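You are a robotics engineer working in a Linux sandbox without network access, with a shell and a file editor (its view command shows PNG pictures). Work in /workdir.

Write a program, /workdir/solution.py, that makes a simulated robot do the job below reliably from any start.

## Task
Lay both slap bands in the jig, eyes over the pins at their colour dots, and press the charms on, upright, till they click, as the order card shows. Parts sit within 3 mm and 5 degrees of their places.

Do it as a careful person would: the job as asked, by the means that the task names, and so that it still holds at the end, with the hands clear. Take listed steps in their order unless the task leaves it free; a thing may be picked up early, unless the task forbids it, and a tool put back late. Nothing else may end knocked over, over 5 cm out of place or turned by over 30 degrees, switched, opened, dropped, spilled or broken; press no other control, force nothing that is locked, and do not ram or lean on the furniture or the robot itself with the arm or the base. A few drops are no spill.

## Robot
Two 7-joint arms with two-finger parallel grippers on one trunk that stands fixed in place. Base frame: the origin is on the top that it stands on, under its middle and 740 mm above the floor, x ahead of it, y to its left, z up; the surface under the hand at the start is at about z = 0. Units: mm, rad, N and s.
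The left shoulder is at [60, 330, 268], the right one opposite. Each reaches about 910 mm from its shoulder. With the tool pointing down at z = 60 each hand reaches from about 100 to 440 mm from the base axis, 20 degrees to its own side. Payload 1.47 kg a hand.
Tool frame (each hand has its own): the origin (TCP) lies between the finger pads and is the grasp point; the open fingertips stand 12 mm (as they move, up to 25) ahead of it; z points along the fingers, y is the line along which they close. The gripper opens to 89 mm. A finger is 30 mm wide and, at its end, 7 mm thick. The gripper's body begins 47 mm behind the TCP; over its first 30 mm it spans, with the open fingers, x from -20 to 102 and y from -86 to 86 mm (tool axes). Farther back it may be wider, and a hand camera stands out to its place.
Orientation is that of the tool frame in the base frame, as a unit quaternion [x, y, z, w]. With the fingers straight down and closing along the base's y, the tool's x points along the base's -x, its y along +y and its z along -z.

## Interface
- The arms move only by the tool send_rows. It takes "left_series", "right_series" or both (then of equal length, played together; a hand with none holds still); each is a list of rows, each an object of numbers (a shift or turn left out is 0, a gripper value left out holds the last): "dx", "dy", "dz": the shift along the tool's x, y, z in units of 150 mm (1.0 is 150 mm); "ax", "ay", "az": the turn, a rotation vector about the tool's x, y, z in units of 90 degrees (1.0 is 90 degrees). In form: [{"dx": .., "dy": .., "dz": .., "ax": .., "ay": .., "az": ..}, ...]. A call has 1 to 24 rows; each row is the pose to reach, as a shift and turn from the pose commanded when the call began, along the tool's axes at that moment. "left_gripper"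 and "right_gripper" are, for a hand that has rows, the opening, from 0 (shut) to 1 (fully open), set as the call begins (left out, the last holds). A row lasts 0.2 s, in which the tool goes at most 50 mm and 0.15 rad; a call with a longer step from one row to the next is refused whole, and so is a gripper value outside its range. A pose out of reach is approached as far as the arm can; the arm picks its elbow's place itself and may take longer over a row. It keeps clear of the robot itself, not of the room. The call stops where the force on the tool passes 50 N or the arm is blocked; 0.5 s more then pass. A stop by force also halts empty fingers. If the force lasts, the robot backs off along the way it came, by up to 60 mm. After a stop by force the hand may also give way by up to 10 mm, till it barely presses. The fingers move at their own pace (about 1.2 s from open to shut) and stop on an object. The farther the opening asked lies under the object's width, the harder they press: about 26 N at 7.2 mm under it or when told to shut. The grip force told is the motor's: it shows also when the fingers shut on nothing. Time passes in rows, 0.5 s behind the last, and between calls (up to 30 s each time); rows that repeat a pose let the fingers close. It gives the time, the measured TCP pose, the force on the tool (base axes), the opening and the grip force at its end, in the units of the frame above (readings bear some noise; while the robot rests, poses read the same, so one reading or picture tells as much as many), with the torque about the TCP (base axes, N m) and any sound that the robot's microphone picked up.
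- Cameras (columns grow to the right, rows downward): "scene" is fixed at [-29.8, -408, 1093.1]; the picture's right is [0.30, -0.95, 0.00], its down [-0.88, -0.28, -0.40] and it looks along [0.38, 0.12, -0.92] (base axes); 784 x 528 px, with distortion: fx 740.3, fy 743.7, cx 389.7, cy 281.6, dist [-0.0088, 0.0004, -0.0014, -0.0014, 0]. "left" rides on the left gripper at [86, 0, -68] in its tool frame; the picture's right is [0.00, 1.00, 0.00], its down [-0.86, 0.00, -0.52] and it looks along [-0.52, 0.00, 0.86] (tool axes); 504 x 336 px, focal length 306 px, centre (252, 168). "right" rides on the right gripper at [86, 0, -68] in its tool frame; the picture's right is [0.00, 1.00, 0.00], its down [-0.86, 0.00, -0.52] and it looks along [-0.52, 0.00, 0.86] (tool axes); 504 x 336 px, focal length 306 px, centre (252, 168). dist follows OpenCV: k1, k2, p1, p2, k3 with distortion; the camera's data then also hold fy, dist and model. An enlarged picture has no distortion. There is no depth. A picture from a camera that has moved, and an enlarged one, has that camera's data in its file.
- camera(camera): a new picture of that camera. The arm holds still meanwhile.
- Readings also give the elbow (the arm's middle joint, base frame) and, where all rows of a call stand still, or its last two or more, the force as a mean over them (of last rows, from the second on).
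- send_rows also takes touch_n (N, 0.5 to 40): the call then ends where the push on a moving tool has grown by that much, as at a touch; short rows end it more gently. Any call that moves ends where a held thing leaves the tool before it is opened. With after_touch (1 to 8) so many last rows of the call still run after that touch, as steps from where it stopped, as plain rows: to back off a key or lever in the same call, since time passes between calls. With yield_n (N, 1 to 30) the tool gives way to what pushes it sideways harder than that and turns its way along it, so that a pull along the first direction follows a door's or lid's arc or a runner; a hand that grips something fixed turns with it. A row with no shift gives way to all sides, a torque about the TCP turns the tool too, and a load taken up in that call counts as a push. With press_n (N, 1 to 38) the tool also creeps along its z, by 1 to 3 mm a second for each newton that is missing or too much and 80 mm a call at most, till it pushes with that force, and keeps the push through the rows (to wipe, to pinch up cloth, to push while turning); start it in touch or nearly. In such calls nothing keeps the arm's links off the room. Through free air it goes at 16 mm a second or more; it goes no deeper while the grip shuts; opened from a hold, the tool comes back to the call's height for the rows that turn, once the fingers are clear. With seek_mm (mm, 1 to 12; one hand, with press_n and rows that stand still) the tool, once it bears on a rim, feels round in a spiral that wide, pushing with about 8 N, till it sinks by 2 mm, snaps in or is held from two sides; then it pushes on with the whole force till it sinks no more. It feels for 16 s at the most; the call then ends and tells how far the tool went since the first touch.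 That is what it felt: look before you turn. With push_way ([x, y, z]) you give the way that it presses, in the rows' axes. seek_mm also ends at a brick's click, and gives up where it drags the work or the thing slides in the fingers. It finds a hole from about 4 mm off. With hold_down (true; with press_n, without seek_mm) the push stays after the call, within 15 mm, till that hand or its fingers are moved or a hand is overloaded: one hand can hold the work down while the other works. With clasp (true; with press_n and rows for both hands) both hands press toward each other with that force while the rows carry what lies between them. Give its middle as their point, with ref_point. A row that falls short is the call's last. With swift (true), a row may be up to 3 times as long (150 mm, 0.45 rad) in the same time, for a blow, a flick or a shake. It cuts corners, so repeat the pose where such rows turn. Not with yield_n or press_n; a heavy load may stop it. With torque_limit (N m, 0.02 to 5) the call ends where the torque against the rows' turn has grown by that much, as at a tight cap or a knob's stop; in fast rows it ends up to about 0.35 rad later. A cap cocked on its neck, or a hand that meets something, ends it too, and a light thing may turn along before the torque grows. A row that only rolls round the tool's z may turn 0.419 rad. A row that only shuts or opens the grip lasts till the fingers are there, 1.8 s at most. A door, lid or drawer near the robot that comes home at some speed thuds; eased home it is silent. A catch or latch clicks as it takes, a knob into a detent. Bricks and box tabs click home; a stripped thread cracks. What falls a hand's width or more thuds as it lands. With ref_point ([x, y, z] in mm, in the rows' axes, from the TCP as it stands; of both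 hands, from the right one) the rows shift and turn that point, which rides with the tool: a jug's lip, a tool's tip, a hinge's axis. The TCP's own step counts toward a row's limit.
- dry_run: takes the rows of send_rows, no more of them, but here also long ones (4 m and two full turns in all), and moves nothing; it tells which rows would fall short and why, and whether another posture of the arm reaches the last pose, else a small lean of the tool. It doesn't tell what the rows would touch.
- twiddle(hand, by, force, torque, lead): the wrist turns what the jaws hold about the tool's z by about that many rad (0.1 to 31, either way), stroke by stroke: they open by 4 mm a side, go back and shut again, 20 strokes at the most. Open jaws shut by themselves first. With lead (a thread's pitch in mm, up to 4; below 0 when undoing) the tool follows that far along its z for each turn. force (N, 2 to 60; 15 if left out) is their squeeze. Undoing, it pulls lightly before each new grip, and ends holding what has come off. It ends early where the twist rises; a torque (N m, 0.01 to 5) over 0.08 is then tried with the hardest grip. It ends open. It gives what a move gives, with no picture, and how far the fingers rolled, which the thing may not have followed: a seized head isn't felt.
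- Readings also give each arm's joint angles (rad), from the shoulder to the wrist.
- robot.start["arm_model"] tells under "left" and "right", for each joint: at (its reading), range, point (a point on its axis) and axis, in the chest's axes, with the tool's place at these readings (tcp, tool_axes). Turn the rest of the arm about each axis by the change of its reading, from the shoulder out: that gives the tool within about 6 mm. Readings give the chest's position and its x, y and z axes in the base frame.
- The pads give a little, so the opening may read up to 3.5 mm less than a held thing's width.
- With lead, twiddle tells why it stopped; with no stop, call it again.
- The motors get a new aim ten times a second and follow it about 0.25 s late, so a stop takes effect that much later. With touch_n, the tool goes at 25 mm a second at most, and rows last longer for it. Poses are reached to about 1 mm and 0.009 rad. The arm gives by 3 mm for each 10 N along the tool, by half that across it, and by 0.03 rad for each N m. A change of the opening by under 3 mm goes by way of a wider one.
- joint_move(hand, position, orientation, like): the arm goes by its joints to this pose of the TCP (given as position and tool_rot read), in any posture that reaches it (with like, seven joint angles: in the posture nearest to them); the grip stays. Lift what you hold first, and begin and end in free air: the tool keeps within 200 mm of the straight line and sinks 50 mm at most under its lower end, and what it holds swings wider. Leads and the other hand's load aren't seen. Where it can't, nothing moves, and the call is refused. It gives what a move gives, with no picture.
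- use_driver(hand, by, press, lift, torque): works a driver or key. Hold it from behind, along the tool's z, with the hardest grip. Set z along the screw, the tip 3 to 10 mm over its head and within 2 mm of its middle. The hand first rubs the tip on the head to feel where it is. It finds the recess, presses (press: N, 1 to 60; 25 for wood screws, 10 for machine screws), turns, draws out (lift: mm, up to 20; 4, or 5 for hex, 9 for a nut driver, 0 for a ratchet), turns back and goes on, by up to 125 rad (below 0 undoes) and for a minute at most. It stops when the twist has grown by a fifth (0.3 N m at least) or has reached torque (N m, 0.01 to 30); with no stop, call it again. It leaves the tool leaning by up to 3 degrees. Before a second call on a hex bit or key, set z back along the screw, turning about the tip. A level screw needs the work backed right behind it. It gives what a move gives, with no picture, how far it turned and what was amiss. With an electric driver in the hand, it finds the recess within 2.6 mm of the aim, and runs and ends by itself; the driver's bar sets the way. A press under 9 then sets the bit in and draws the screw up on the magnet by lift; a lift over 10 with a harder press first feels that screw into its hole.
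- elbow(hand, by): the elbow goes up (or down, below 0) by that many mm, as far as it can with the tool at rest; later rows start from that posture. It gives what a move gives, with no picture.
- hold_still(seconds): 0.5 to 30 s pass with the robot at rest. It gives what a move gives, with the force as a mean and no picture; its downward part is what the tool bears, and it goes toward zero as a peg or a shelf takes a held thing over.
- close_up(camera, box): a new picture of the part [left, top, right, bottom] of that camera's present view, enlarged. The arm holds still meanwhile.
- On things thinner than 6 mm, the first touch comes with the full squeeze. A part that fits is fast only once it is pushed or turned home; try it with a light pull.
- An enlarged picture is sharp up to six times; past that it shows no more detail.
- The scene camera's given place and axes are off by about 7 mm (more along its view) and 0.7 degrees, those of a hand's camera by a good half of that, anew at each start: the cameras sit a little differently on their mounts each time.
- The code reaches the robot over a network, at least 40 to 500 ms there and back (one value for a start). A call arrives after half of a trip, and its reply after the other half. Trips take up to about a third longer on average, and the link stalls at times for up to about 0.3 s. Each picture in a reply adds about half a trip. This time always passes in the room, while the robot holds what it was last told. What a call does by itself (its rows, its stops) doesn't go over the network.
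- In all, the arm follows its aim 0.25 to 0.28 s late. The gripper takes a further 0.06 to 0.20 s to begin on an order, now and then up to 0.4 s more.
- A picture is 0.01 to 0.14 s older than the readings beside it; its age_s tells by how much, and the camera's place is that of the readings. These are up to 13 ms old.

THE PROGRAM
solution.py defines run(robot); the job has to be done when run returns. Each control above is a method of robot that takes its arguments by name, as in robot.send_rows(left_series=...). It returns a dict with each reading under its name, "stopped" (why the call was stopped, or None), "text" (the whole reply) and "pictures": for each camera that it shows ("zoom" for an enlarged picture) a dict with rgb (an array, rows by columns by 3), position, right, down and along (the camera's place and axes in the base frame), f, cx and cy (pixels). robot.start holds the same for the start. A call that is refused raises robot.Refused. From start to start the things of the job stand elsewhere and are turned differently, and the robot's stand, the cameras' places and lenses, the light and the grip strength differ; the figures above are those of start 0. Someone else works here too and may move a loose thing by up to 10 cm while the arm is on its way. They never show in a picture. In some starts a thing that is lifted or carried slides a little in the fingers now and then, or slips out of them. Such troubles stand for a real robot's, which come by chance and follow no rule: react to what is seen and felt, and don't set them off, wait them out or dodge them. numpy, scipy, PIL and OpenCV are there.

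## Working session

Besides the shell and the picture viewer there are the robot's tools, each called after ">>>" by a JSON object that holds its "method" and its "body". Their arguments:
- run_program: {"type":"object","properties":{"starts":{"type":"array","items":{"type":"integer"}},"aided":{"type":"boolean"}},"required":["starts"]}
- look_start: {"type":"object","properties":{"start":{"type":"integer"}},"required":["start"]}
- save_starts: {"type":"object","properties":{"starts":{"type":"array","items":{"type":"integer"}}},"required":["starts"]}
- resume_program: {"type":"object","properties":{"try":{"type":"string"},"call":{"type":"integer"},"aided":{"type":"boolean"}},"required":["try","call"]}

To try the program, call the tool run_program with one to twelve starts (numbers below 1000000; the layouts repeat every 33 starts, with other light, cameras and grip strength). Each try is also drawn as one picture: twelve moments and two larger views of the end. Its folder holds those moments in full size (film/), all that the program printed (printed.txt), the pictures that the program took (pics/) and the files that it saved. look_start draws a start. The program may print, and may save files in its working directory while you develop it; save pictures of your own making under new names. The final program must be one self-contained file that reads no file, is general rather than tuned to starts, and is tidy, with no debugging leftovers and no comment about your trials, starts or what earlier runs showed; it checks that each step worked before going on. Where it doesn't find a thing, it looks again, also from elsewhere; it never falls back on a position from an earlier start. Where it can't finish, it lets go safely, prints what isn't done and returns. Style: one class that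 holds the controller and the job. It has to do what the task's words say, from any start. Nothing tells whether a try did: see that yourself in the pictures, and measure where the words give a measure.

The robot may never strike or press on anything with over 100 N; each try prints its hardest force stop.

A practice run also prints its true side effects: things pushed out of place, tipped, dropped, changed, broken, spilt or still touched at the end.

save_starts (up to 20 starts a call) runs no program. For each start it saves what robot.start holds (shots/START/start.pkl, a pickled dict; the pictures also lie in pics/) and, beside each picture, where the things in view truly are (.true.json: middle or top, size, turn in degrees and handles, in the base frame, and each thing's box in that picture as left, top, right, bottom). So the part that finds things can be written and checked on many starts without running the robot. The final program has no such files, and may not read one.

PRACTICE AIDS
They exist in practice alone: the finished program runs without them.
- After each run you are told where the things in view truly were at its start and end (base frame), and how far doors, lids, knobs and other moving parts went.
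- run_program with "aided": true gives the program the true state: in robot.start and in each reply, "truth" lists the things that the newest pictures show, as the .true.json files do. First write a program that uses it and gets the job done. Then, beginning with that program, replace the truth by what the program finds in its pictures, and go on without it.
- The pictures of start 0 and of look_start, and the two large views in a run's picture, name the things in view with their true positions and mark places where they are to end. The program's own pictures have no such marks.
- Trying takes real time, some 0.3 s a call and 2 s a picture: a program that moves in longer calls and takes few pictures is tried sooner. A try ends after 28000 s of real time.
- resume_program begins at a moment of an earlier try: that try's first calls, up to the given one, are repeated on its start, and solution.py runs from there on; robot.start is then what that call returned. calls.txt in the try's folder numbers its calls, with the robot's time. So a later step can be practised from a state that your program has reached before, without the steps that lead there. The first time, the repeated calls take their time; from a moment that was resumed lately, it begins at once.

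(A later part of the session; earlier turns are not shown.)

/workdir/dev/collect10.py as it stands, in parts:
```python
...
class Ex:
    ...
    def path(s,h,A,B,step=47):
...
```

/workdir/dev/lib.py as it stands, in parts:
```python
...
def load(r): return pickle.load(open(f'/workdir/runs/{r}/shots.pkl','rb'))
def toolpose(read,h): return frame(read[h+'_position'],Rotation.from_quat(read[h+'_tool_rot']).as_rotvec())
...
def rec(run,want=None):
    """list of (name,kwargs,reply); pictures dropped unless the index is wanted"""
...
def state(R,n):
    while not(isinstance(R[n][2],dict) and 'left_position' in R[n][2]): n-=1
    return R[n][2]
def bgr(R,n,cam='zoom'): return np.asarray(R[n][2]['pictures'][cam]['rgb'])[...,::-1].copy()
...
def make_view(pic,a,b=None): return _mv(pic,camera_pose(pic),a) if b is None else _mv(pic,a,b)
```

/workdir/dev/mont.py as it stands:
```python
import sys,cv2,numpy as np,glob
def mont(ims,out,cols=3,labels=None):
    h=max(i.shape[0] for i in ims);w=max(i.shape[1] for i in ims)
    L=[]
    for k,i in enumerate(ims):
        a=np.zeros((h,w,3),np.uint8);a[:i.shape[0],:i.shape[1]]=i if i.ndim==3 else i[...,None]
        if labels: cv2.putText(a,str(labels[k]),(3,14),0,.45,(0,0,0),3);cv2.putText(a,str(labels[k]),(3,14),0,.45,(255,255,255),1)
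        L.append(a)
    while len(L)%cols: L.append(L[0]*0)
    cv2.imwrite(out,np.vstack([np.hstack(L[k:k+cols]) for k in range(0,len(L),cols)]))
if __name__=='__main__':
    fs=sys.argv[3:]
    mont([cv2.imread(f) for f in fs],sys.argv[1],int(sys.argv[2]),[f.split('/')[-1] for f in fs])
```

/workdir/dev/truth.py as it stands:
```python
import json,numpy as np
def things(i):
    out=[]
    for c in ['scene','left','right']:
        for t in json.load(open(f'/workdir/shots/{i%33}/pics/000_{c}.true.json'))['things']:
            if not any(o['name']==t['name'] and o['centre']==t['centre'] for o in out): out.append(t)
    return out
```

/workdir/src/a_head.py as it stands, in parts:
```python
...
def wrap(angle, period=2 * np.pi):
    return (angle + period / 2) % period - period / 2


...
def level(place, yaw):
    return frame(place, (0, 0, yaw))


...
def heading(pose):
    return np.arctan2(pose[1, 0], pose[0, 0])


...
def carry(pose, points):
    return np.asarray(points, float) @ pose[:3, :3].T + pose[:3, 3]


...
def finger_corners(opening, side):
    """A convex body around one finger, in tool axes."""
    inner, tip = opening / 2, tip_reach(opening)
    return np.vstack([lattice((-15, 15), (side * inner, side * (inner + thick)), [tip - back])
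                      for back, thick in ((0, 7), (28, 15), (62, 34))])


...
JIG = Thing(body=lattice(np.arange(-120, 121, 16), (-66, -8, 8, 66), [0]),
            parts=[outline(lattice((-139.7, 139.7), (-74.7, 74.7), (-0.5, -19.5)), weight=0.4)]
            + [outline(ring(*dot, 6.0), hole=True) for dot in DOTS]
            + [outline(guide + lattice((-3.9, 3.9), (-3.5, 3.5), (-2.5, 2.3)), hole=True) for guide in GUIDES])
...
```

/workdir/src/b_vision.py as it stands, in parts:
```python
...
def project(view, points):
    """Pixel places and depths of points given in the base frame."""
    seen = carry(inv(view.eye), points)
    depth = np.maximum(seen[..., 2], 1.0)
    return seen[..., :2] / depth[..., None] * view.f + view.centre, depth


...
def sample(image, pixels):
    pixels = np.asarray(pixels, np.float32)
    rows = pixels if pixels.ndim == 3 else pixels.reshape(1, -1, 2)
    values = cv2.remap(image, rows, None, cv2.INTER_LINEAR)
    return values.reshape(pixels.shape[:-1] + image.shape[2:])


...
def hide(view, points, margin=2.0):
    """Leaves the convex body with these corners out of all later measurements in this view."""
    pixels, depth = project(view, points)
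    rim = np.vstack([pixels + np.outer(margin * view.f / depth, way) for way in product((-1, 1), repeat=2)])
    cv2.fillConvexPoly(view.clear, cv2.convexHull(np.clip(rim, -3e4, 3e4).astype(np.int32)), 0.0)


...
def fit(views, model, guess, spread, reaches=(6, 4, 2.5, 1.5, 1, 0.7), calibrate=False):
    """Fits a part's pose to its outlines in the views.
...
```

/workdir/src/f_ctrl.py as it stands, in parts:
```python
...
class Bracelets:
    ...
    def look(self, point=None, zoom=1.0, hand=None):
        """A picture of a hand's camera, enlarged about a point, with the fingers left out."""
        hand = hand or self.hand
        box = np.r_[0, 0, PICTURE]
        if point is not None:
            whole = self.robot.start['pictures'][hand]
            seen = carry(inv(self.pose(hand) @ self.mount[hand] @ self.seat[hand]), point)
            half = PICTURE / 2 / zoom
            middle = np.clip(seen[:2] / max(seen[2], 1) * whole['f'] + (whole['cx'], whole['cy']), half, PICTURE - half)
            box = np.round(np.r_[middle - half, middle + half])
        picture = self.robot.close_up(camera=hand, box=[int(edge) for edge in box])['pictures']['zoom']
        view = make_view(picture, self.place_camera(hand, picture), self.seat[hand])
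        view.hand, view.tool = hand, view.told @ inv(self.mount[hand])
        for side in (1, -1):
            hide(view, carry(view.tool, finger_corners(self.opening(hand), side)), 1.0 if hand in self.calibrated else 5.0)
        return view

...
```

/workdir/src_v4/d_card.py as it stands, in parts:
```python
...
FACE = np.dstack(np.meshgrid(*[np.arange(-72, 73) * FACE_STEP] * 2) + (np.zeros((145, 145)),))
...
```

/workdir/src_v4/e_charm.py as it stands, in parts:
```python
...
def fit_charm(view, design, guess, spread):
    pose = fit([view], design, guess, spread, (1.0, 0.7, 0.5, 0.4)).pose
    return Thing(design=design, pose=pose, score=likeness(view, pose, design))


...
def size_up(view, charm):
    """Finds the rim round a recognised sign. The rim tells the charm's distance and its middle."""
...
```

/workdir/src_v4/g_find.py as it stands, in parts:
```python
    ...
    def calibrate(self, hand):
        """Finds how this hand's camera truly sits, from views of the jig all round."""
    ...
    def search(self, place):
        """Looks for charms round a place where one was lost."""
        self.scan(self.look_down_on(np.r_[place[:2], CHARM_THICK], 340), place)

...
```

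View /workdir/v/a.png

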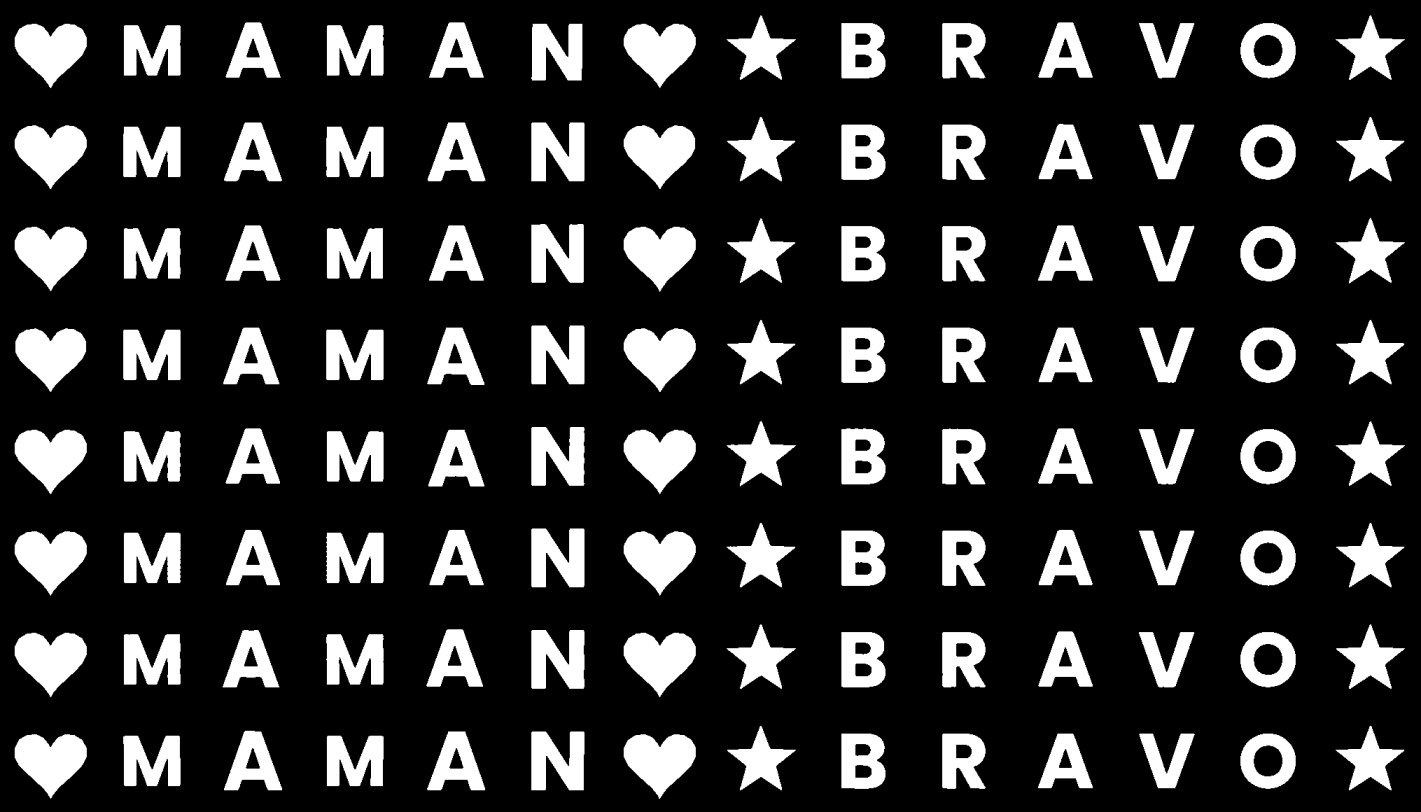

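```bash
cd /workdir; cat > /tmp/s2.py <<'E'
exec(open('/workdir/dev/lib.py').read())
D=pickle.load(open('/tmp/designs17.pkl','rb'))
def shape(d):
    inked=FACE[d.mask>.5]
    return (np.vstack([p.points for p in d.parts])-inked.mean(0))/np.sqrt(inked.var(0).sum())
def gap(a,b,turn=0):
    g=norm(a[:,None]-carry(level((0,0,0),turn),b),axis=2)
    return max(np.percentile(g.min(0),97),np.percentile(g.min(1),97))
names='hMAMANhsBRAVOs'
S={s:[shape(d) for d in D[s]] for s in D}
for i in [0,1,2,5,7,8,9,11,12]:
    G=np.array([[gap(S[s][i],S[s][i],2*np.pi/n) for n in range(2,9)] for s in D])
    print(names[i],'min',G.min(0),'max',G.max(0))
same=[];diff=[]
for s in D:
    for i in range(14):
        for j in range(i):
            (same if names[i]==names[j] else diff).append((gap(S[s][i],S[s][j]),s,names[i],names[j]))
print(sorted(same)[-4:],sorted(diff)[:4])
for s in D:
    d=D[s][12]
    o=[]
    for p in d.parts:
        (cx,cy),(a,b),ang=cv2.fitEllipse(p.points[:,:2].astype(np.float32));o.append(np.array([cx,cy,a,b,ang]))
    print(s,o)
E
python3 /tmp/s2.py
```

```text
h min [0.69 0.51 0.73 0.71 0.7  0.66 0.61] max [0.7  0.52 0.73 0.72 0.71 0.67 0.61]
M min [0.33 0.57 0.4  0.46 0.58 0.59 0.59] max [0.34 0.58 0.41 0.47 0.59 0.6  0.59]
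A min [0.76 0.51 0.67 0.78 0.8  0.85 0.83] max [0.77 0.53 0.67 0.81 0.83 0.86 0.84]
N min [0.02 0.46 0.36 0.39 0.46 0.51 0.56] max [0.03 0.47 0.37 0.4  0.47 0.51 0.57]
s min [0.86 0.64 0.49 0.03 0.34 0.56 0.71] max [0.87 0.65 0.5  0.03 0.35 0.57 0.71]
B min [0.16 0.48 0.36 0.49 0.52 0.52 0.49] max [0.17 0.49 0.37 0.5  0.53 0.53 0.51]
R min [0.31 0.69 0.5  0.57 0.6  0.62 0.68] max [0.32 0.71 0.51 0.59 0.62 0.63 0.68]
V min [0.76 0.56 0.68 0.82 0.83 0.8  0.81] max [0.77 0.59 0.71 0.84 0.85 0.81 0.82]
O min [0.02 0.05 0.05 0.05 0.05 0.05 0.04] max [0.02 0.06 0.06 0.06 0.05 0.05 0.05]
[(np.float64(0.029930260038340876), 54, 's', 's'), (np.float64(0.037984083165309025), 41, 's', 's'), (np.float64(0.03926961499700427), 67, 'A', 'A'), (np.float64(0.03994775934600044), 67, 'A', 'A')] [(np.float64(0.3035557446385752), 42, 'R', 'B'), (np.float64(0.30533160322069114), 41, 'R', 'B'), (np.float64(0.3082288756559225), 54, 'R', 'B'), (np.float64(0.3091912277505167), 47, 'R', 'B')]
42 [array([ -0.12,   0.05,   5.15,   5.56, 179.67]), array([ -0.11,   0.05,   9.86,   9.89, 103.01])]
47 [array([-0.12,  0.04,  5.11,  5.51,  0.11]), array([-0.11,  0.05,  9.88,  9.93, 97.02])]
52 [array([ -0.12,   0.05,   5.2 ,   5.6 , 179.43]), array([-0.11,  0.05,  9.92,  9.96, 99.32])]
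67 [array([ -0.12,   0.05,   5.11,   5.52, 179.93]), array([-0.11,  0.05,  9.88,  9.93, 95.03])]
33 [array([-0.11,  0.05,  5.16,  5.56,  0.25]), array([-0.11,  0.05,  9.86,  9.91, 99.68])]
46 [array([-0.12,  0.05,  5.13,  5.53,  0.68]), array([-0.11,  0.05,  9.85,  9.89, 92.28])]
54 [array([-0.12,  0.04,  5.16,  5.56,  0.08]), array([-0.11,  0.05,  9.88,  9.93, 98.88])]
41 [array([ -0.12,   0.04,   5.17,   5.56, 178.17]), array([ -0.11,   0.04,   9.84,   9.94, 105.01])]
```

```bash
cd /workdir; ls runs/017_start42 | head -20; head -c 1500 runs/017_start42/printed.txt; for s in 42 47 52 67 33 46 54 41; do echo == $s; grep -E "charm 8 |inspect slot12|charm 9 |charm 10 " runs/017_start$s/log.txt | tail -4 | cut -c1-120; done
```

```text
calls.txt
film
film.png
log.txt
pics
printed.txt
rec.pkl
solution.py
Setback: the charm has shifted in the fingers
Setback: the charm has shifted in the fingers
Setback: the charm has shifted in the fingers
Setback: the charm has shifted in the fingers
Setback: the charm has shifted in the fingers
Setback: the charm has shifted in the fingers
Not done: charm 1 of band 2, charm 7 of band 2
real 1439 sim 811.1

== 42
   charm 8 267.0 -215.6 32.3 y-97.52 t0.0 s0.987 rim0.97 k1.049 [ 0.14 -0.2 ]
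   charm 8 267.5 -215.4 35.1 y-97.71 t0.0 s0.987 rim1.00 k1.041 [ 0.2 -0.2]
   charm 8 266.6 -215.9 29.9 y-95.27 t0.0 s0.981 rim0.98 k1.056 [ 0.14 -0.21]
   charm 8 267.1 -215.4 32.9 y-95.11 t0.0 s0.983 rim1.00 k1.048 [ 0.18 -0.22]
== 47
   charm 8 326.0 -465.5 19.9 y123.37 t0.0 s0.994 rim1.00 k1.041 [0.17 0.14]
   charm 8 326.0 -470.5 11.8 y124.21 t0.1 s0.960 rim0.97 k1.033 [0.13 0.05]
   charm 8 325.6 -465.6 16.8 y118.48 t0.0 s0.991 rim0.99 k1.055 [0.04 0.05]
   inspect slot12 d8 askew0.00 off[0.1 0.2] clickedTrue cpu0.5
== 52
   charm 8 241.5 -82.4 29.7 y-174.59 t0.0 s0.991 rim0.98 k1.048 [ 0.17 -0.13]
   charm 8 241.7 -83.1 32.7 y-177.72 t0.0 s0.989 rim1.00 k1.041 [ 0.2  -0.13]
   charm 8 241.5 -83.0 32.3 y1.80 t0.0 s0.990 rim1.00 k1.041 [0.08 0.02]
   charm 8 241.7 -82.6 33.2 y179.90 t0.0 s0.990 rim1.00 k1.041 [ 0.13 -0.12]
== 67
   charm 8 358.2 255.4 18.0 y-85.95 t0.0 s0.995 rim1.00 k1.051 [-0.08 -0.01]
   charm 8 237.3 -100.5 34.0 y-172.81 t0.0 s0.995 rim1.00 k1.047 [0.01 0.03]
   charm 9 208.9 -103.3 31.8 y-168.59 t0.0 s0.993 rim1.00 k1.049 [ 0.13 -0.15]
   charm 8 239.6 -101.0 38.5 y-172.98 t0.0 s0.994 rim1.00 k1.041 [-0.08  0.02]
== 33
   charm 8 298.3 -216.3 32.8 y76.21 t0.0 s0.984 rim1.00 k1.047 [0.05 0.01]
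   charm 8 300.4 -215.8 37.4 y76.21 t0.0 s0.986 rim1.00 k1.033 [ 0.15 -0.01]
   charm 9 305.4 -189.4 32.8 y78.90 t0.0 s0.985 rim0.99 k1.041 [0.13 0.09]
   charm 8 300.5 -215.8 37.7 y76.25 t0.0 s0.985 rim1.00 k1.033 [ 0.14 -0.02]
== 46
   charm 8 348.1 -25.3 15.4 y-35.19 t0.0 s0.979 rim0.96 k1.057 [ 0.11 -0.13]
   charm 8 348.5 -27.8 16.6 y-34.84 t0.0 s0.985 rim0.97 k1.049 [ 0.13 -0.09]
   charm 8 323.9 113.3 8.2 y-76.50 t0.0 s0.984 rim0.97 k1.063 [ 0.11 -0.15]
   inspect slot12 d8 askew0.00 off[0.3 0. ] clickedTrue cpu0.6
== 54
   charm 8 379.5 -168.4 32.9 y38.12 t0.0 s0.986 rim1.00 k1.046 [ 0.05 -0.02]
   charm 8 378.8 -169.3 34.4 y38.02 t0.0 s0.985 rim1.00 k1.046 [ 0.14 -0.03]
   charm 9 400.5 -152.0 31.9 y37.33 t0.0 s0.985 rim0.96 k1.048 [ 0.08 -0.1 ]
   charm 9 400.5 -152.1 32.3 y38.82 t0.0 s0.984 rim0.99 k1.048 [ 0.11 -0.07]
== 41
   charm 8 305.2 32.0 13.1 y-9.82 t0.0 s0.981 rim0.96 k1.056 [ 0.09 -0.16]
   charm 8 305.1 31.9 13.0 y-9.78 t0.0 s0.982 rim0.96 k1.056 [ 0.09 -0.13]
   charm 8 305.8 33.8 16.2 y172.00 t0.0 s0.980 rim0.97 k1.059 [0.17 0.04]
   inspect slot12 d8 askew0.00 off[0.1 0.3] clickedTrue cpu0.5
```

```bash
cd /workdir; python3 -c "
import sys;sys.path.insert(0,'dev')
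from truth import things
for t in things(42): print({k:v for k,v in t.items() if k!='box'})" | head -40; ls runs/*/rec.pkl | wc -l
```

```text
{'name': 'band jig', 'centre': [303.0, -150.0, 14.0], 'size': [280.0, 150.0, 28.0], 'yaw': -90.0, 'tilt': 0, 'foot_top_z': [0.0, 28.0]}
{'name': 'slap band', 'centre': [214.0, 166.0, 18.0], 'size': [230.0, 25.0, 3.0], 'yaw': -87.0, 'tilt': 0, 'foot_top_z': [16.0, 19.0]}
{'name': 'slap band', 'centre': [225.0, -472.0, 18.0], 'size': [230.0, 25.0, 3.0], 'yaw': -93.0, 'tilt': 0, 'foot_top_z': [16.0, 19.0]}
{'name': 'heart charm', 'centre': [310.0, -581.0, 5.0], 'size': [20.0, 20.0, 10.0], 'yaw': 81.0, 'tilt': 0, 'foot_top_z': [0.0, 10.0]}
{'name': 'letter m charm', 'centre': [535.0, 252.0, 5.0], 'size': [20.0, 20.0, 10.0], 'yaw': 144.0, 'tilt': 0, 'foot_top_z': [0.0, 10.0]}
{'name': 'letter a charm', 'centre': [469.0, -535.0, 12.0], 'size': [20.0, 20.0, 10.0], 'yaw': -1.0, 'tilt': 0, 'foot_top_z': [7.0, 17.0]}
{'name': 'letter m charm', 'centre': [357.0, 207.0, 12.0], 'size': [20.0, 20.0, 10.0], 'yaw': -130.0, 'tilt': 0, 'foot_top_z': [7.0, 17.0]}
{'name': 'letter a charm', 'centre': [297.0, -496.0, 5.0], 'size': [20.0, 20.0, 10.0], 'yaw': -110.0, 'tilt': 0, 'foot_top_z': [0.0, 10.0]}
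{'name': 'letter n charm', 'centre': [485.0, -62.0, 5.0], 'size': [20.0, 20.0, 10.0], 'yaw': -70.0, 'tilt': 0, 'foot_top_z': [0.0, 10.0]}
{'name': 'heart charm', 'centre': [492.0, -415.0, 12.0], 'size': [20.0, 20.0, 10.0], 'yaw': 66.0, 'tilt': 0, 'foot_top_z': [7.0, 17.0]}
{'name': 'star charm', 'centre': [310.0, 141.0, 12.0], 'size': [20.0, 20.0, 10.0], 'yaw': -87.0, 'tilt': 0, 'foot_top_z': [7.0, 17.0]}
{'name': 'letter b charm', 'centre': [447.0, -600.0, 9.0], 'size': [20.0, 20.0, 10.0], 'yaw': 40.0, 'tilt': 31, 'foot_top_z': [-3.0, 20.0]}
{'name': 'letter r charm', 'centre': [520.0, 77.0, 5.0], 'size': [20.0, 20.0, 10.0], 'yaw': 46.0, 'tilt': 0, 'foot_top_z': [0.0, 10.0]}
{'name': 'letter a charm', 'centre': [421.0, -471.0, 12.0], 'size': [20.0, 20.0, 10.0], 'yaw': -57.0, 'tilt': 0, 'foot_top_z': [7.0, 17.0]}
{'name': 'letter v charm', 'centre': [303.0, 208.0, 12.0], 'size': [20.0, 20.0, 10.0], 'yaw': -64.0, 'tilt': 0, 'foot_top_z': [7.0, 17.0]}
{'name': 'letter o charm', 'centre': [412.0, -420.0, 12.0], 'size': [20.0, 20.0, 10.0], 'yaw': -35.0, 'tilt': 0, 'foot_top_z': [7.0, 17.0]}
20
```

```bash
cd /workdir; cat > dev/collect_o.py <<'E'
exec(open('/workdir/dev/lib.py').read())
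import re
from truth import things
D=pickle.load(open('/tmp/designs17.pkl','rb'))
out=[]
for d in sorted(glob.glob('runs/01[4-7]_start*')):
    run=d.split('/')[-1];s=int(run.split('start')[1])
    L=open(d+'/log.txt').read().split('\n')
    O=[t for t in things(s) if t['name']=='letter o charm']
    if not O: continue
    O=O[0];seat={};n=None;want=[]
    for l in L:
        g=re.match(r'#(\d+) pic (\S+) (\w+) (.*)',l)
        if g: n=int(g[1]);h=g[3];who=g[2]
        g=re.search(r'fit calibrate.* seat (\S+) (\S+) (\S+)',l)
        g=re.match(r'\s+charm (\d+) (\S+) (\S+) (\S+) y(\S+) t(\S+)',l)
        if g and norm(np.array([float(g[2]),float(g[3])])-O['centre'][:2])<6: want.append((n,h,who,level([float(g[2]),float(g[3]),O['centre'][2]+5],rad(float(g[5])))))
    groups=[];cur=[]
    for l in L:
        g=re.match(r'#(\d+) pic \S*calibrate (\w+)',l)
        if g: cur.append((int(g[1]),g[2]))
        g=re.match(r'\s+fit calibrate JIG (\S+) (\S+) (\S+) y(\S+)',l)
        if g: groups.append((cur,level([float(g[1]),float(g[2]),20],rad(float(g[4])))));cur=[]
    R=rec(run,{n for c,_ in groups for n,_ in c}|{w[0] for w in want})
    for c,J in groups:
        vs=[]
        for n,h in c:
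            v=make_view(R[n][2]['pictures']['zoom'],np.eye(4));T=toolpose(state(R,n-1),h)
            for side in(1,-1): hide(v,carry(T,finger_corners(89,side)),5)
            vs.append(v)
        seat[h]=fit(vs,JIG,J,(10,10,.7,.05,.05,3),(10,8,6,4,3,2,1.5,1),calibrate=True).seat
    pickle.dump(seat,open(d+'/seat.pkl','wb'))
    for n,h,who,P in want:
        out.append(dict(run=run,s=s,n=n,who=who,pic=R[n][2]['pictures']['zoom'],seat=seat[h],P=P,yaw=O['yaw'],tilt=O['tilt']))
        print(run,n,who,O['yaw'],O['tilt'],round(np.degrees(wrap(heading(P)-rad(O['yaw']),np.pi)),1))
pickle.dump(out,open('/tmp/os.pkl','wb'))
E
python3 dev/collect_o.py
```

```text
016_start1 177 survey/scan -57.0 0 -1.1
016_start1 218 survey/scan -57.0 0 -1.8
016_start1 339 bring_charm/measure_charm -57.0 0 7.3
016_start1 342 bring_charm/measure_charm -57.0 0 4.9
016_start14 193 survey/scan 120.0 0 -0.7
016_start14 220 survey/scan 120.0 0 1.0
016_start14 228 survey/scan 120.0 0 -0.4
016_start14 396 bring_charm/measure_charm 120.0 0 0.7
016_start19 232 survey/scan -58.0 0 -0.2
016_start19 284 bring_charm/measure_charm -58.0 0 1.0
016_start9 221 survey/scan -35.0 0 3.3
016_start9 472 bring_charm/measure_charm -35.0 0 1.6
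017_start33 260 survey/scan -45.0 0 -3.7
017_start33 293 survey/scan -45.0 0 1.5
017_start33 980 bring_charm/measure_charm -45.0 0 -1.1
017_start33 983 bring_charm/measure_charm -45.0 0 -3.5
017_start41 239 survey/scan 172.0 0 -4.5
017_start41 244 survey/scan 172.0 0 -1.8
017_start41 248 survey/scan 172.0 0 -1.8
017_start41 297 bring_charm/measure_charm 172.0 0 0.0
017_start42 168 survey/scan -35.0 0 5.7
017_start42 521 bring_charm/measure_charm -35.0 0 1.4
017_start46 268 survey/scan 145.0 0 0.9
017_start46 269 survey/scan 145.0 0 -0.2
017_start46 356 bring_charm/measure_charm 145.0 0 0.2
017_start47 232 survey/scan 120.0 0 3.4
017_start47 268 survey/scan 120.0 0 4.2
017_start47 428 bring_charm/measure_charm 120.0 0 -1.5
017_start52 231 survey/scan -58.0 0 -1.4
017_start52 285 bring_charm/measure_charm -58.0 0 -0.4
017_start54 191 survey/scan -96.0 0 4.2
017_start54 419 bring_charm/measure_charm -96.0 0 0.0
017_start67 182 survey/scan -57.0 0 1.1
017_start67 220 survey/scan -57.0 0 -4.8
017_start67 244 survey/scan -57.0 0 3.1
017_start67 274 search/scan -57.0 0 2.5
017_start67 402 bring_charm/measure_charm -57.0 0 0.3
```

```bash
cd /workdir; cat > /tmp/o2.py <<'E'
exec(open('/workdir/dev/lib.py').read())
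D=pickle.load(open('/tmp/designs17.pkl','rb'))
O=pickle.load(open('/tmp/os.pkl','rb'))
def harm(v,P,des,gamma=1):
    a=rad(np.arange(0,360,3));r=np.arange(0.5,7.6,0.05)
    pts=np.stack([r[None]*np.cos(a)[:,None],r[None]*np.sin(a)[:,None],np.zeros((len(a),len(r)))],-1)
    val=(sample(v.rgb,project(v,carry(P,pts))[0])/255)**gamma@des.contrast
    out=[]
    for lo,hi in((1.6,3.8),(3.8,6.1)):
        m=(r>lo)&(r<hi);w=val[:,m];w0=w[:,:6].mean(1,keepdims=True);w1=w[:,-6:].mean(1,keepdims=True)
        e=lo+((w-w1)/(w0-w1)).sum(1)*0.05
        out.append((e*np.exp(2j*a)).mean()/e.mean())
    return out
rows=[]
for o in O:
    des=D.get(o['s'],D[42])[12]
    v=make_view(o['pic'],o['seat'])
    P=fit_charm(v,des,o['P'],(9,9,9,.2,.2,60)).pose
    c=size_up(v,Thing(design=des,pose=P,score=1))
    err=lambda T:np.degrees(wrap(heading(T)-rad(o['yaw']),np.pi))
    r=[err(c.pose),err(fit([v],des,P,(3,3,3,5,5,30),(.7,.5,.4)).pose),err(fit([v],c.model,c.pose,(3,3,3,5,5,30),(.7,.5,.4)).pose)]
    for g in(1,2.2):
        i,e=harm(v,P,des,g)
        for z in(i,i-e): r.append(np.degrees(wrap(heading(P)+np.angle(-z)/2-rad(o['yaw']),np.pi)))
    rows.append(r+['measure' in o['who']])
    print(o['run'],o['n'],o['who'][-6:],np.round(r,1),round(v.f/project(v,P[:3,3])[1],1))
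rows=np.array(rows,float)
for k in(0,1): print(np.sqrt((rows[rows[:,-1]==k,:-1]**2).mean(0)))
E
python3 /tmp/o2.py
```

```text
016_start1 177 y/scan [-0.  -0.3  2.   0.4  0.2  0.3  0.2] 4.7
016_start1 218 y/scan [ 0.8 -0.2 -2.4  1.3  1.1  1.6  1.3] 4.3
016_start1 339 _charm [1.4 3.3 0.9 0.1 0.5 0.3 0.4] 5.7
016_start1 342 _charm [ 1.7  0.3  0.3  0.8  0.3  0.7 -0. ] 5.6
016_start14 193 y/scan [-3.6 -1.1 -4.2 -0.9 -1.4 -0.8 -1.4] 4.5
016_start14 220 y/scan [ -1.    0.4  -0.4  -1.  -10.3  -0.6 -10.4] 4.3
016_start14 228 y/scan [ 0.9  1.9  4.7 -0.8 -0.9 -0.7 -0.8] 4.3
016_start14 396 _charm [ 1.7  1.  -0.1  0.4  0.3  0.4  0.2] 5.6
016_start19 232 y/scan [  0.1  -0.6   1.  -13.    nan -54.8   nan] 4.5
016_start19 284 _charm [ 3.6  2.8  5.3  0.8 -0.2  0.8  0.2] 5.7
016_start9 221 y/scan [3.9 0.9 3.3 1.2 1.1 1.3 1.3] 4.7
016_start9 472 _charm [3.  0.2 5.2 1.6 0.8 1.6 1. ] 5.5
017_start33 260 y/scan [-0.4 -2.8 -0.8  0.7  1.   0.9  1.4] 4.4
017_start33 293 y/scan [ 2.4  0.1  3.4 -1.  -1.3 -0.5 -0.6] 4.1
017_start33 980 _charm [-0.2 -1.6  1.8 -0.9 -1.5 -0.4 -1. ] 5.1
017_start33 983 _charm [-1.6 -1.8  0.9 -0.4 -0.1  0.5  0.5] 5.2
017_start41 239 y/scan [-0.6 -1.1 -2.5 -0.4 -0.  -0.5 -0.1] 4.7
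017_start41 244 y/scan [ 0.7 -1.4 -1.1 -1.1 -0.6 -0.9 -0.3] 4.7
017_start41 248 y/scan [-1.1 -0.6  3.3 -1.1 -0.6 -1.  -0.4] 4.7
017_start41 297 _charm [ 2.1 -0.1  1.4  1.1  1.7  1.   1.5] 5.6
017_start42 168 y/scan [0.7 0.2 0.1 1.3 1.2 1.4 1.4] 4.7
017_start42 521 _charm [-0.2 -0.6  2.6 -1.1 -0.  -1.2 -0.2] 5.6
017_start46 268 y/scan [-0.4 -0.9 -1.7 -0.1  0.  -0.   0.1] 4.7
017_start46 269 y/scan [-0.9  1.2 -1.8 -0.4 -0.2 -0.3 -0.1] 4.7
017_start46 356 _charm [-3.8 -0.5 -2.7 -0.5  0.2 -0.7 -0.2] 5.6
017_start47 232 y/scan [ 0.3  0.2  0.7 -0.1  0.1  0.3  0.4] 4.6
017_start47 268 y/scan [-12.3  16.2  -4.9 -10.7  -6.2 -80.1 -35.1] 4.1
017_start47 428 _charm [ 1.1  0.1 -1.4  0.3  0.7  0.3  0.6] 5.7
017_start52 231 y/scan [-0.3 -0.4 -4.5 -0.8 -0.  -0.8 -0.2] 4.4
017_start52 285 _charm [-0.7 -0.4 -0.3 -0.7  0.  -0.8 -0.1] 5.4
017_start54 191 y/scan [ 3.4  0.1  5.4 -0.9 -1.  -0.8 -0.9] 4.7
017_start54 419 _charm [ 1.7 -1.3  0.4 -0.7 -0.1 -1.  -0.3] 5.5
017_start67 182 y/scan [ 2.7 -0.9  4.   0.5  1.   0.4  0.9] 4.6
017_start67 220 y/scan [ 0.9 -3.3 -2.6 -2.1 13.6 -2.4 14.2] 4.3
017_start67 244 y/scan [-0.4  1.  -3.  -1.3 -2.4 -1.  -2. ] 4.2
017_start67 274 h/scan [ 1.4  1.4  0.6  0.2 -9.9  0.2 -6.3] 5.3
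017_start67 402 _charm [0.3 0.9 4.1 0.3 0.4 0.7 0.8] 5.4
[ 3.05  3.6   2.98  3.63   nan 20.25   nan]
[2.01 1.43 2.61 0.79 0.71 0.83 0.66]/tmp/o2.py:11: RuntimeWarning: invalid value encountered in divide
  e=lo+((w-w1)/(w0-w1)).sum(1)*0.05
/tmp/o2.py:12: RuntimeWarning: invalid value encountered in scalar divide
  out.append((e*np.exp(2j*a)).mean()/e.mean())
```

```bash
cd /workdir; grep -B3 "Setback: the charm has shifted" runs/017_start42/log.txt | grep pic | head -3; grep -A2 -E "^#(823|856) " runs/017_start33/log.txt | cut -c1-130; grep -A3 -E "^#481 " runs/017_start54/log.txt | cut -c1-130; grep -B1 "charm 0 " runs/017_start42/log.txt | cut -c1-120 | head -30
```

```text
#286 pic seat_charm/measure_held left [192, 205, 318, 289]
#312 pic seat_charm/measure_held left [192, 204, 318, 288]
#336 pic seat_charm/measure_held left [192, 204, 318, 288]
#823 pic bring_charm/measure_charm left [168, 95, 336, 207]
Setback: a charm is no longer where it was seen
#825 t915.1 search/look_down_on L5 [271.1, -31.9, 257.7] F[0.3, 0.2, 0.0] w88.5 {'gripper': 1.0} 
--
#856 pic bring_charm/measure_charm left [168, 95, 336, 207]
Setback: a charm is no longer where it was seen
#858 t950.5 search/look_down_on L5 [271.9, -35.8, 257.2] F[-0.3, 0.2, 0.5] w88.2 {'gripper': 1.0} 
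#481 pic bring_charm/measure_charm right [174, 111, 342, 223]
Setback: a charm is no longer where it was seen
#483 t563.5 search/look_down_on R5 [305.1, -578.0, 258.3] F[-0.5, 0.0, 0.6] w88.7 {'gripper': 1.0} 
#484 pic search/look_down_on right [0, 0, 504, 336]
   charm 2 468.9 -535.7 18.8 y-1.24 t0.0 s0.983 rim1.00 k1.016 [ 0.03 -0.18]
   charm 0 451.4 -581.0 -37.6 y42.92 t65.2 s0.917 rim0.63 k1.249 [0.93 2.48]
#146 pic survey/scan right [119, 20, 203, 76]
   charm 0 309.6 -580.9 9.5 y80.65 t0.0 s0.987 rim0.86 k1.016 [ 0.   -0.04]
--
#169 pic survey/scan right [257, 47, 341, 103]
   charm 0 492.3 -415.3 17.0 y66.25 t0.0 s0.988 rim1.00 k1.016 [-0.03  0.01]
--
#204 pic survey/scan right [236, 258, 320, 314]
   charm 0 491.3 -414.0 21.6 y66.17 t0.0 s0.988 rim1.00 k1.009 [ 0.02 -0.02]
--
#541 pic bring_charm/measure_charm right [165, 109, 333, 221]
   charm 0 490.9 -415.1 17.8 y66.37 t0.0 s0.989 rim1.00 k1.017 [0.04 0.01]
--
#637 pic bring_charm/measure_charm right [167, 112, 335, 224]
   charm 0 310.4 -581.3 10.5 y80.65 t0.0 s0.988 rim0.94 k1.016 [-0.02 -0.02]
--
#725 pic survey/scan right [212, 0, 296, 56]
   charm 0 339.4 -75.3 33.8 y-90.28 t0.0 s0.988 rim1.00 k1.017 [ 0.07 -0.03]
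--
#753 pic survey/scan right [219, 35, 303, 91]
   charm 0 339.4 -74.8 32.3 y-90.29 t0.0 s0.988 rim0.89 k1.024 [ 0.07 -0.05]
```

```bash
cd /workdir; cat > /tmp/v1.py <<'E'
exec(open('/workdir/dev/lib.py').read())
ims=[]
for run,ns in (('017_start42',[286,312]),('017_start33',[823,856]),('017_start54',[481,485])):
    R=rec(run,set(ns))
    ims+=[bgr(R,n) for n in ns]
cv2.imwrite('v/a.png',np.vstack([np.hstack(ims[0::2]),np.hstack(ims[1::2])]))
E
python3 /tmp/v1.py; sed -n '/^#483 /,+8p' runs/017_start54/log.txt | cut -c1-120; grep -B1 -E "charm 0 451.4" runs/017_start42/log.txt -B3| cut -c1-120
```

```text
#483 t563.5 search/look_down_on R5 [305.1, -578.0, 258.3] F[-0.5, 0.0, 0.6] w88.7 {'gripper': 1.0} 
#484 pic search/look_down_on right [0, 0, 504, 336]
#485 pic search/scan right [152, 195, 236, 251]
#486 pic search/scan right [129, 0, 228, 66]
#487 pic search/scan right [195, 0, 294, 66]
   plan_charm d5 right p0 cost0.0 RELAY 307.8 -609.2 52.3 y-155.92 t0.0 > 324.0 10.0 33.2 y52.17 t0.0 cpu0.1
#489 t568.0 hover/travel R11 [308.0, -607.5, 99.4] F[0.3, -1.0, 0.3] w31.9 {'gripper': 0.36} 
#490 pic bring_charm/measure_charm right [170, 127, 338, 239]
   charm 5 304.8 -604.3 13.2 y148.14 t34.8 s0.993 rim1.00 k1.050 [-0.06  0.08]
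#144 pic next_charm/survey right [0, 0, 504, 336]
#145 pic survey/scan right [238, 0, 322, 56]
   charm 2 468.9 -535.7 18.8 y-1.24 t0.0 s0.983 rim1.00 k1.016 [ 0.03 -0.18]
   charm 0 451.4 -581.0 -37.6 y42.92 t65.2 s0.917 rim0.63 k1.249 [0.93 2.48]
```

View /workdir/v/a.png

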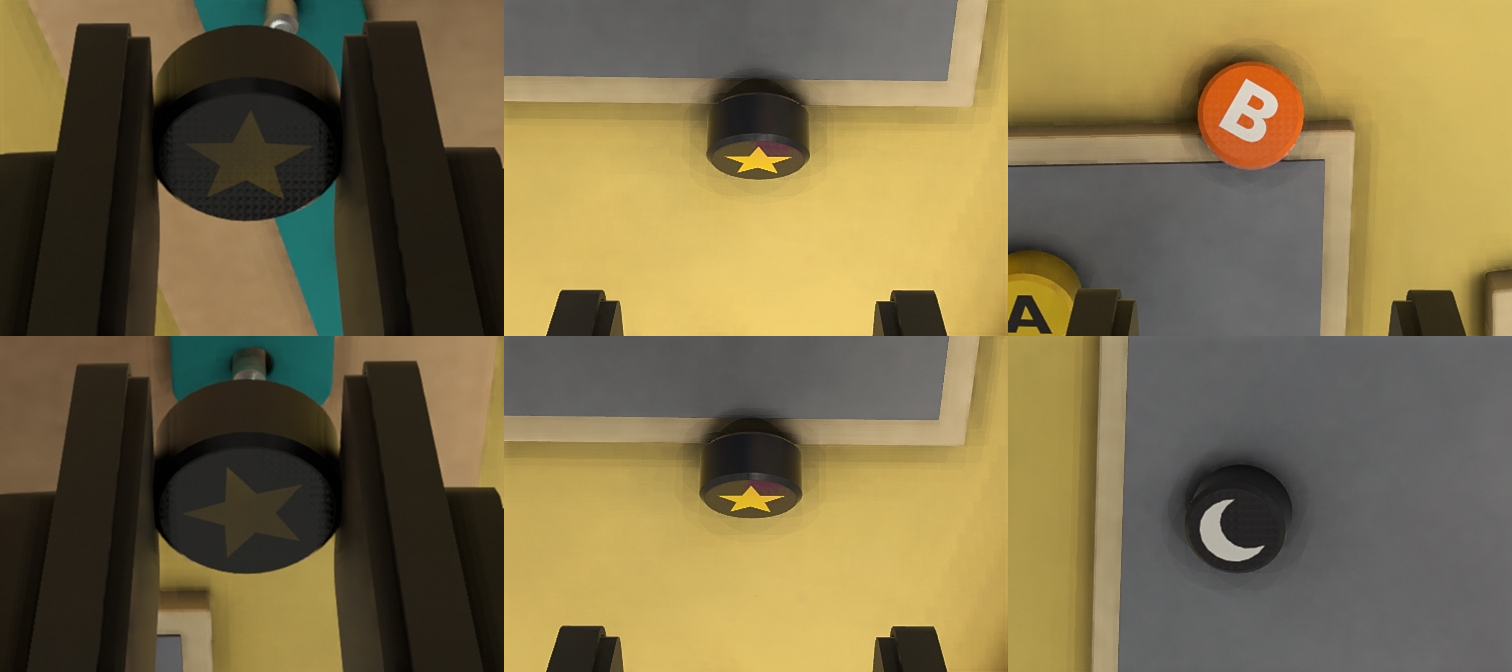

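```bash
cd /workdir; grep -n -B3 -A12 "slipped" runs/017_start52/log.txt | cut -c1-170 | head -60; grep -h -B1 "slipped" runs/01[3-7]*/log.txt | grep "^#" | cut -c1-200
```

```text
662-#562 t657.5 bring_charm/take L6 [440.2, 328.7, 29.0] F[-0.5, 0.3, 1.0] w31.3 {'touch_n': 5.0} 
663-#563 t659.4 take/grip L1 [440.2, 328.7, 29.0] F[-0.5, 0.2, 0.6] w20.0 {'gripper': 0.13} 
664-#565 t662.4 seat_charm/travel L20 [381.1, 137.3, 89.4] F[-0.5, -0.9, -0.2] w11.6  ['stopped in row 12 (left hand): the held thing left the tool; the commanded pose is
665:Setback: the thing slipped out of the fingers
666-#566 t663.6 recover/rise L2 [382.4, 138.5, 100.1] F[-0.4, -0.5, -0.8] w11.6  
667-#568 t665.5 search/look_down_on L6 [373.8, 151.1, 259.2] F[0.0, -0.4, -0.3] w89.0 {'gripper': 1.0} 
668-#569 pic search/look_down_on left [0, 0, 504, 336]
669-#570 pic search/scan left [139, 146, 224, 203]
670-#571 pic search/scan left [182, 142, 267, 199]
671-#572 pic search/scan left [270, 216, 354, 272]
672-#573 pic search/scan left [281, 199, 365, 255]
673-   plan_charm d1 left p0 cost0.0 slot1 419.6 426.1 28.4 y27.78 t0.0 > 357.4 -150.3 51.4 y2.77 t0.0 cpu0.1
674-#575 t671.1 hover/travel L14 [418.7, 424.1, 97.4] F[0.5, 0.8, 0.0] w32.1 {'gripper': 0.36} 
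675-#576 pic bring_charm/measure_charm left [157, 97, 325, 209]
676-   charm 1 419.7 425.9 10.3 y-152.45 t0.0 s0.967 rim0.89 k0.986 [-0.06  0.04]
677-   plan_charm d1 left p0 cost0.0 slot1 419.6 425.8 28.4 y27.55 t0.0 > 357.4 -150.3 51.4 y2.77 t0.0 cpu0.1
#353 t516.3 seat_charm/travel R11 [381.1, -76.9, 99.9] F[-0.2, -0.5, 0.3] w12.1  ['stopped in row 11 (right hand): the held thing left the tool; the commanded pose is now the measured one']
#154 t206.6 seat_band/travel L5 [261.4, -224.9, 113.4] F[0.3, 0.9, 0.0] w17.2  ['stopped in row 5 (left hand): the held thing left the tool; the commanded pose is now the measured one']
#792 t882.7 seat_charm/travel L15 [287.0, -76.7, 94.4] F[-0.2, -1.0, -0.8] w12.6  ['stopped in row 12 (left hand): the held thing left the tool; the commanded pose is now the measured one']
#565 t662.4 seat_charm/travel L20 [381.1, 137.3, 89.4] F[-0.5, -0.9, -0.2] w11.6  ['stopped in row 12 (left hand): the held thing left the tool; the commanded pose is now the measured one']
#109 t173.6 seat_band/travel R19 [302.2, -251.1, 100.7] F[-0.3, -1.4, -0.1] w16.4  ['stopped in row 15 (right hand): the held thing left the tool; the commanded pose is now the measured one']
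#284 t380.4 set_down/travel R16 [280.0, -83.1, 81.1] F[-0.1, -1.7, 0.2] w11.6  ['stopped in row 12 (right hand): the held thing left the tool; the commanded pose is now the measured one']
#561 t796.3 seat_charm/travel L20 [359.3, 43.3, 93.9] F[-2.3, -2.2, -0.2] w12.0  ['stopped in row 14 (left hand): the held thing left the tool; the commanded pose is now the measured one']
```

```bash
cd /workdir; cat > /tmp/v2.py <<'E'
exec(open('/workdir/dev/lib.py').read())
R=rec('017_start52','all');seat=pickle.load(open('runs/017_start52/seat.pkl','rb'))
ims=[]
for n in range(566,len(R)):
    if R[n][0]=='close_up':
        v=make_view(R[n][2]['pictures']['zoom'],seat[R[n][1]['camera']])
        u,d=project(v,np.array([424,226,10.]))
        if 10<u[0]<494 and 10<u[1]<326 and (v.f>900 or n<575):
            im=bgr(R,n);cv2.circle(im,tuple(int(x) for x in u),int(20*v.f/d),(0,255,0),1);cv2.putText(im,str(n),(5,20),0,.6,(0,0,255),2);ims.append(im)
print(len(ims))
ims=ims[:6]+[ims[0]*0]*(6-len(ims[:6]))
cv2.imwrite('v/a.png',np.vstack([np.hstack(ims[:3]),np.hstack(ims[3:6])]))
E
python3 /tmp/v2.py
```

```text
12
```

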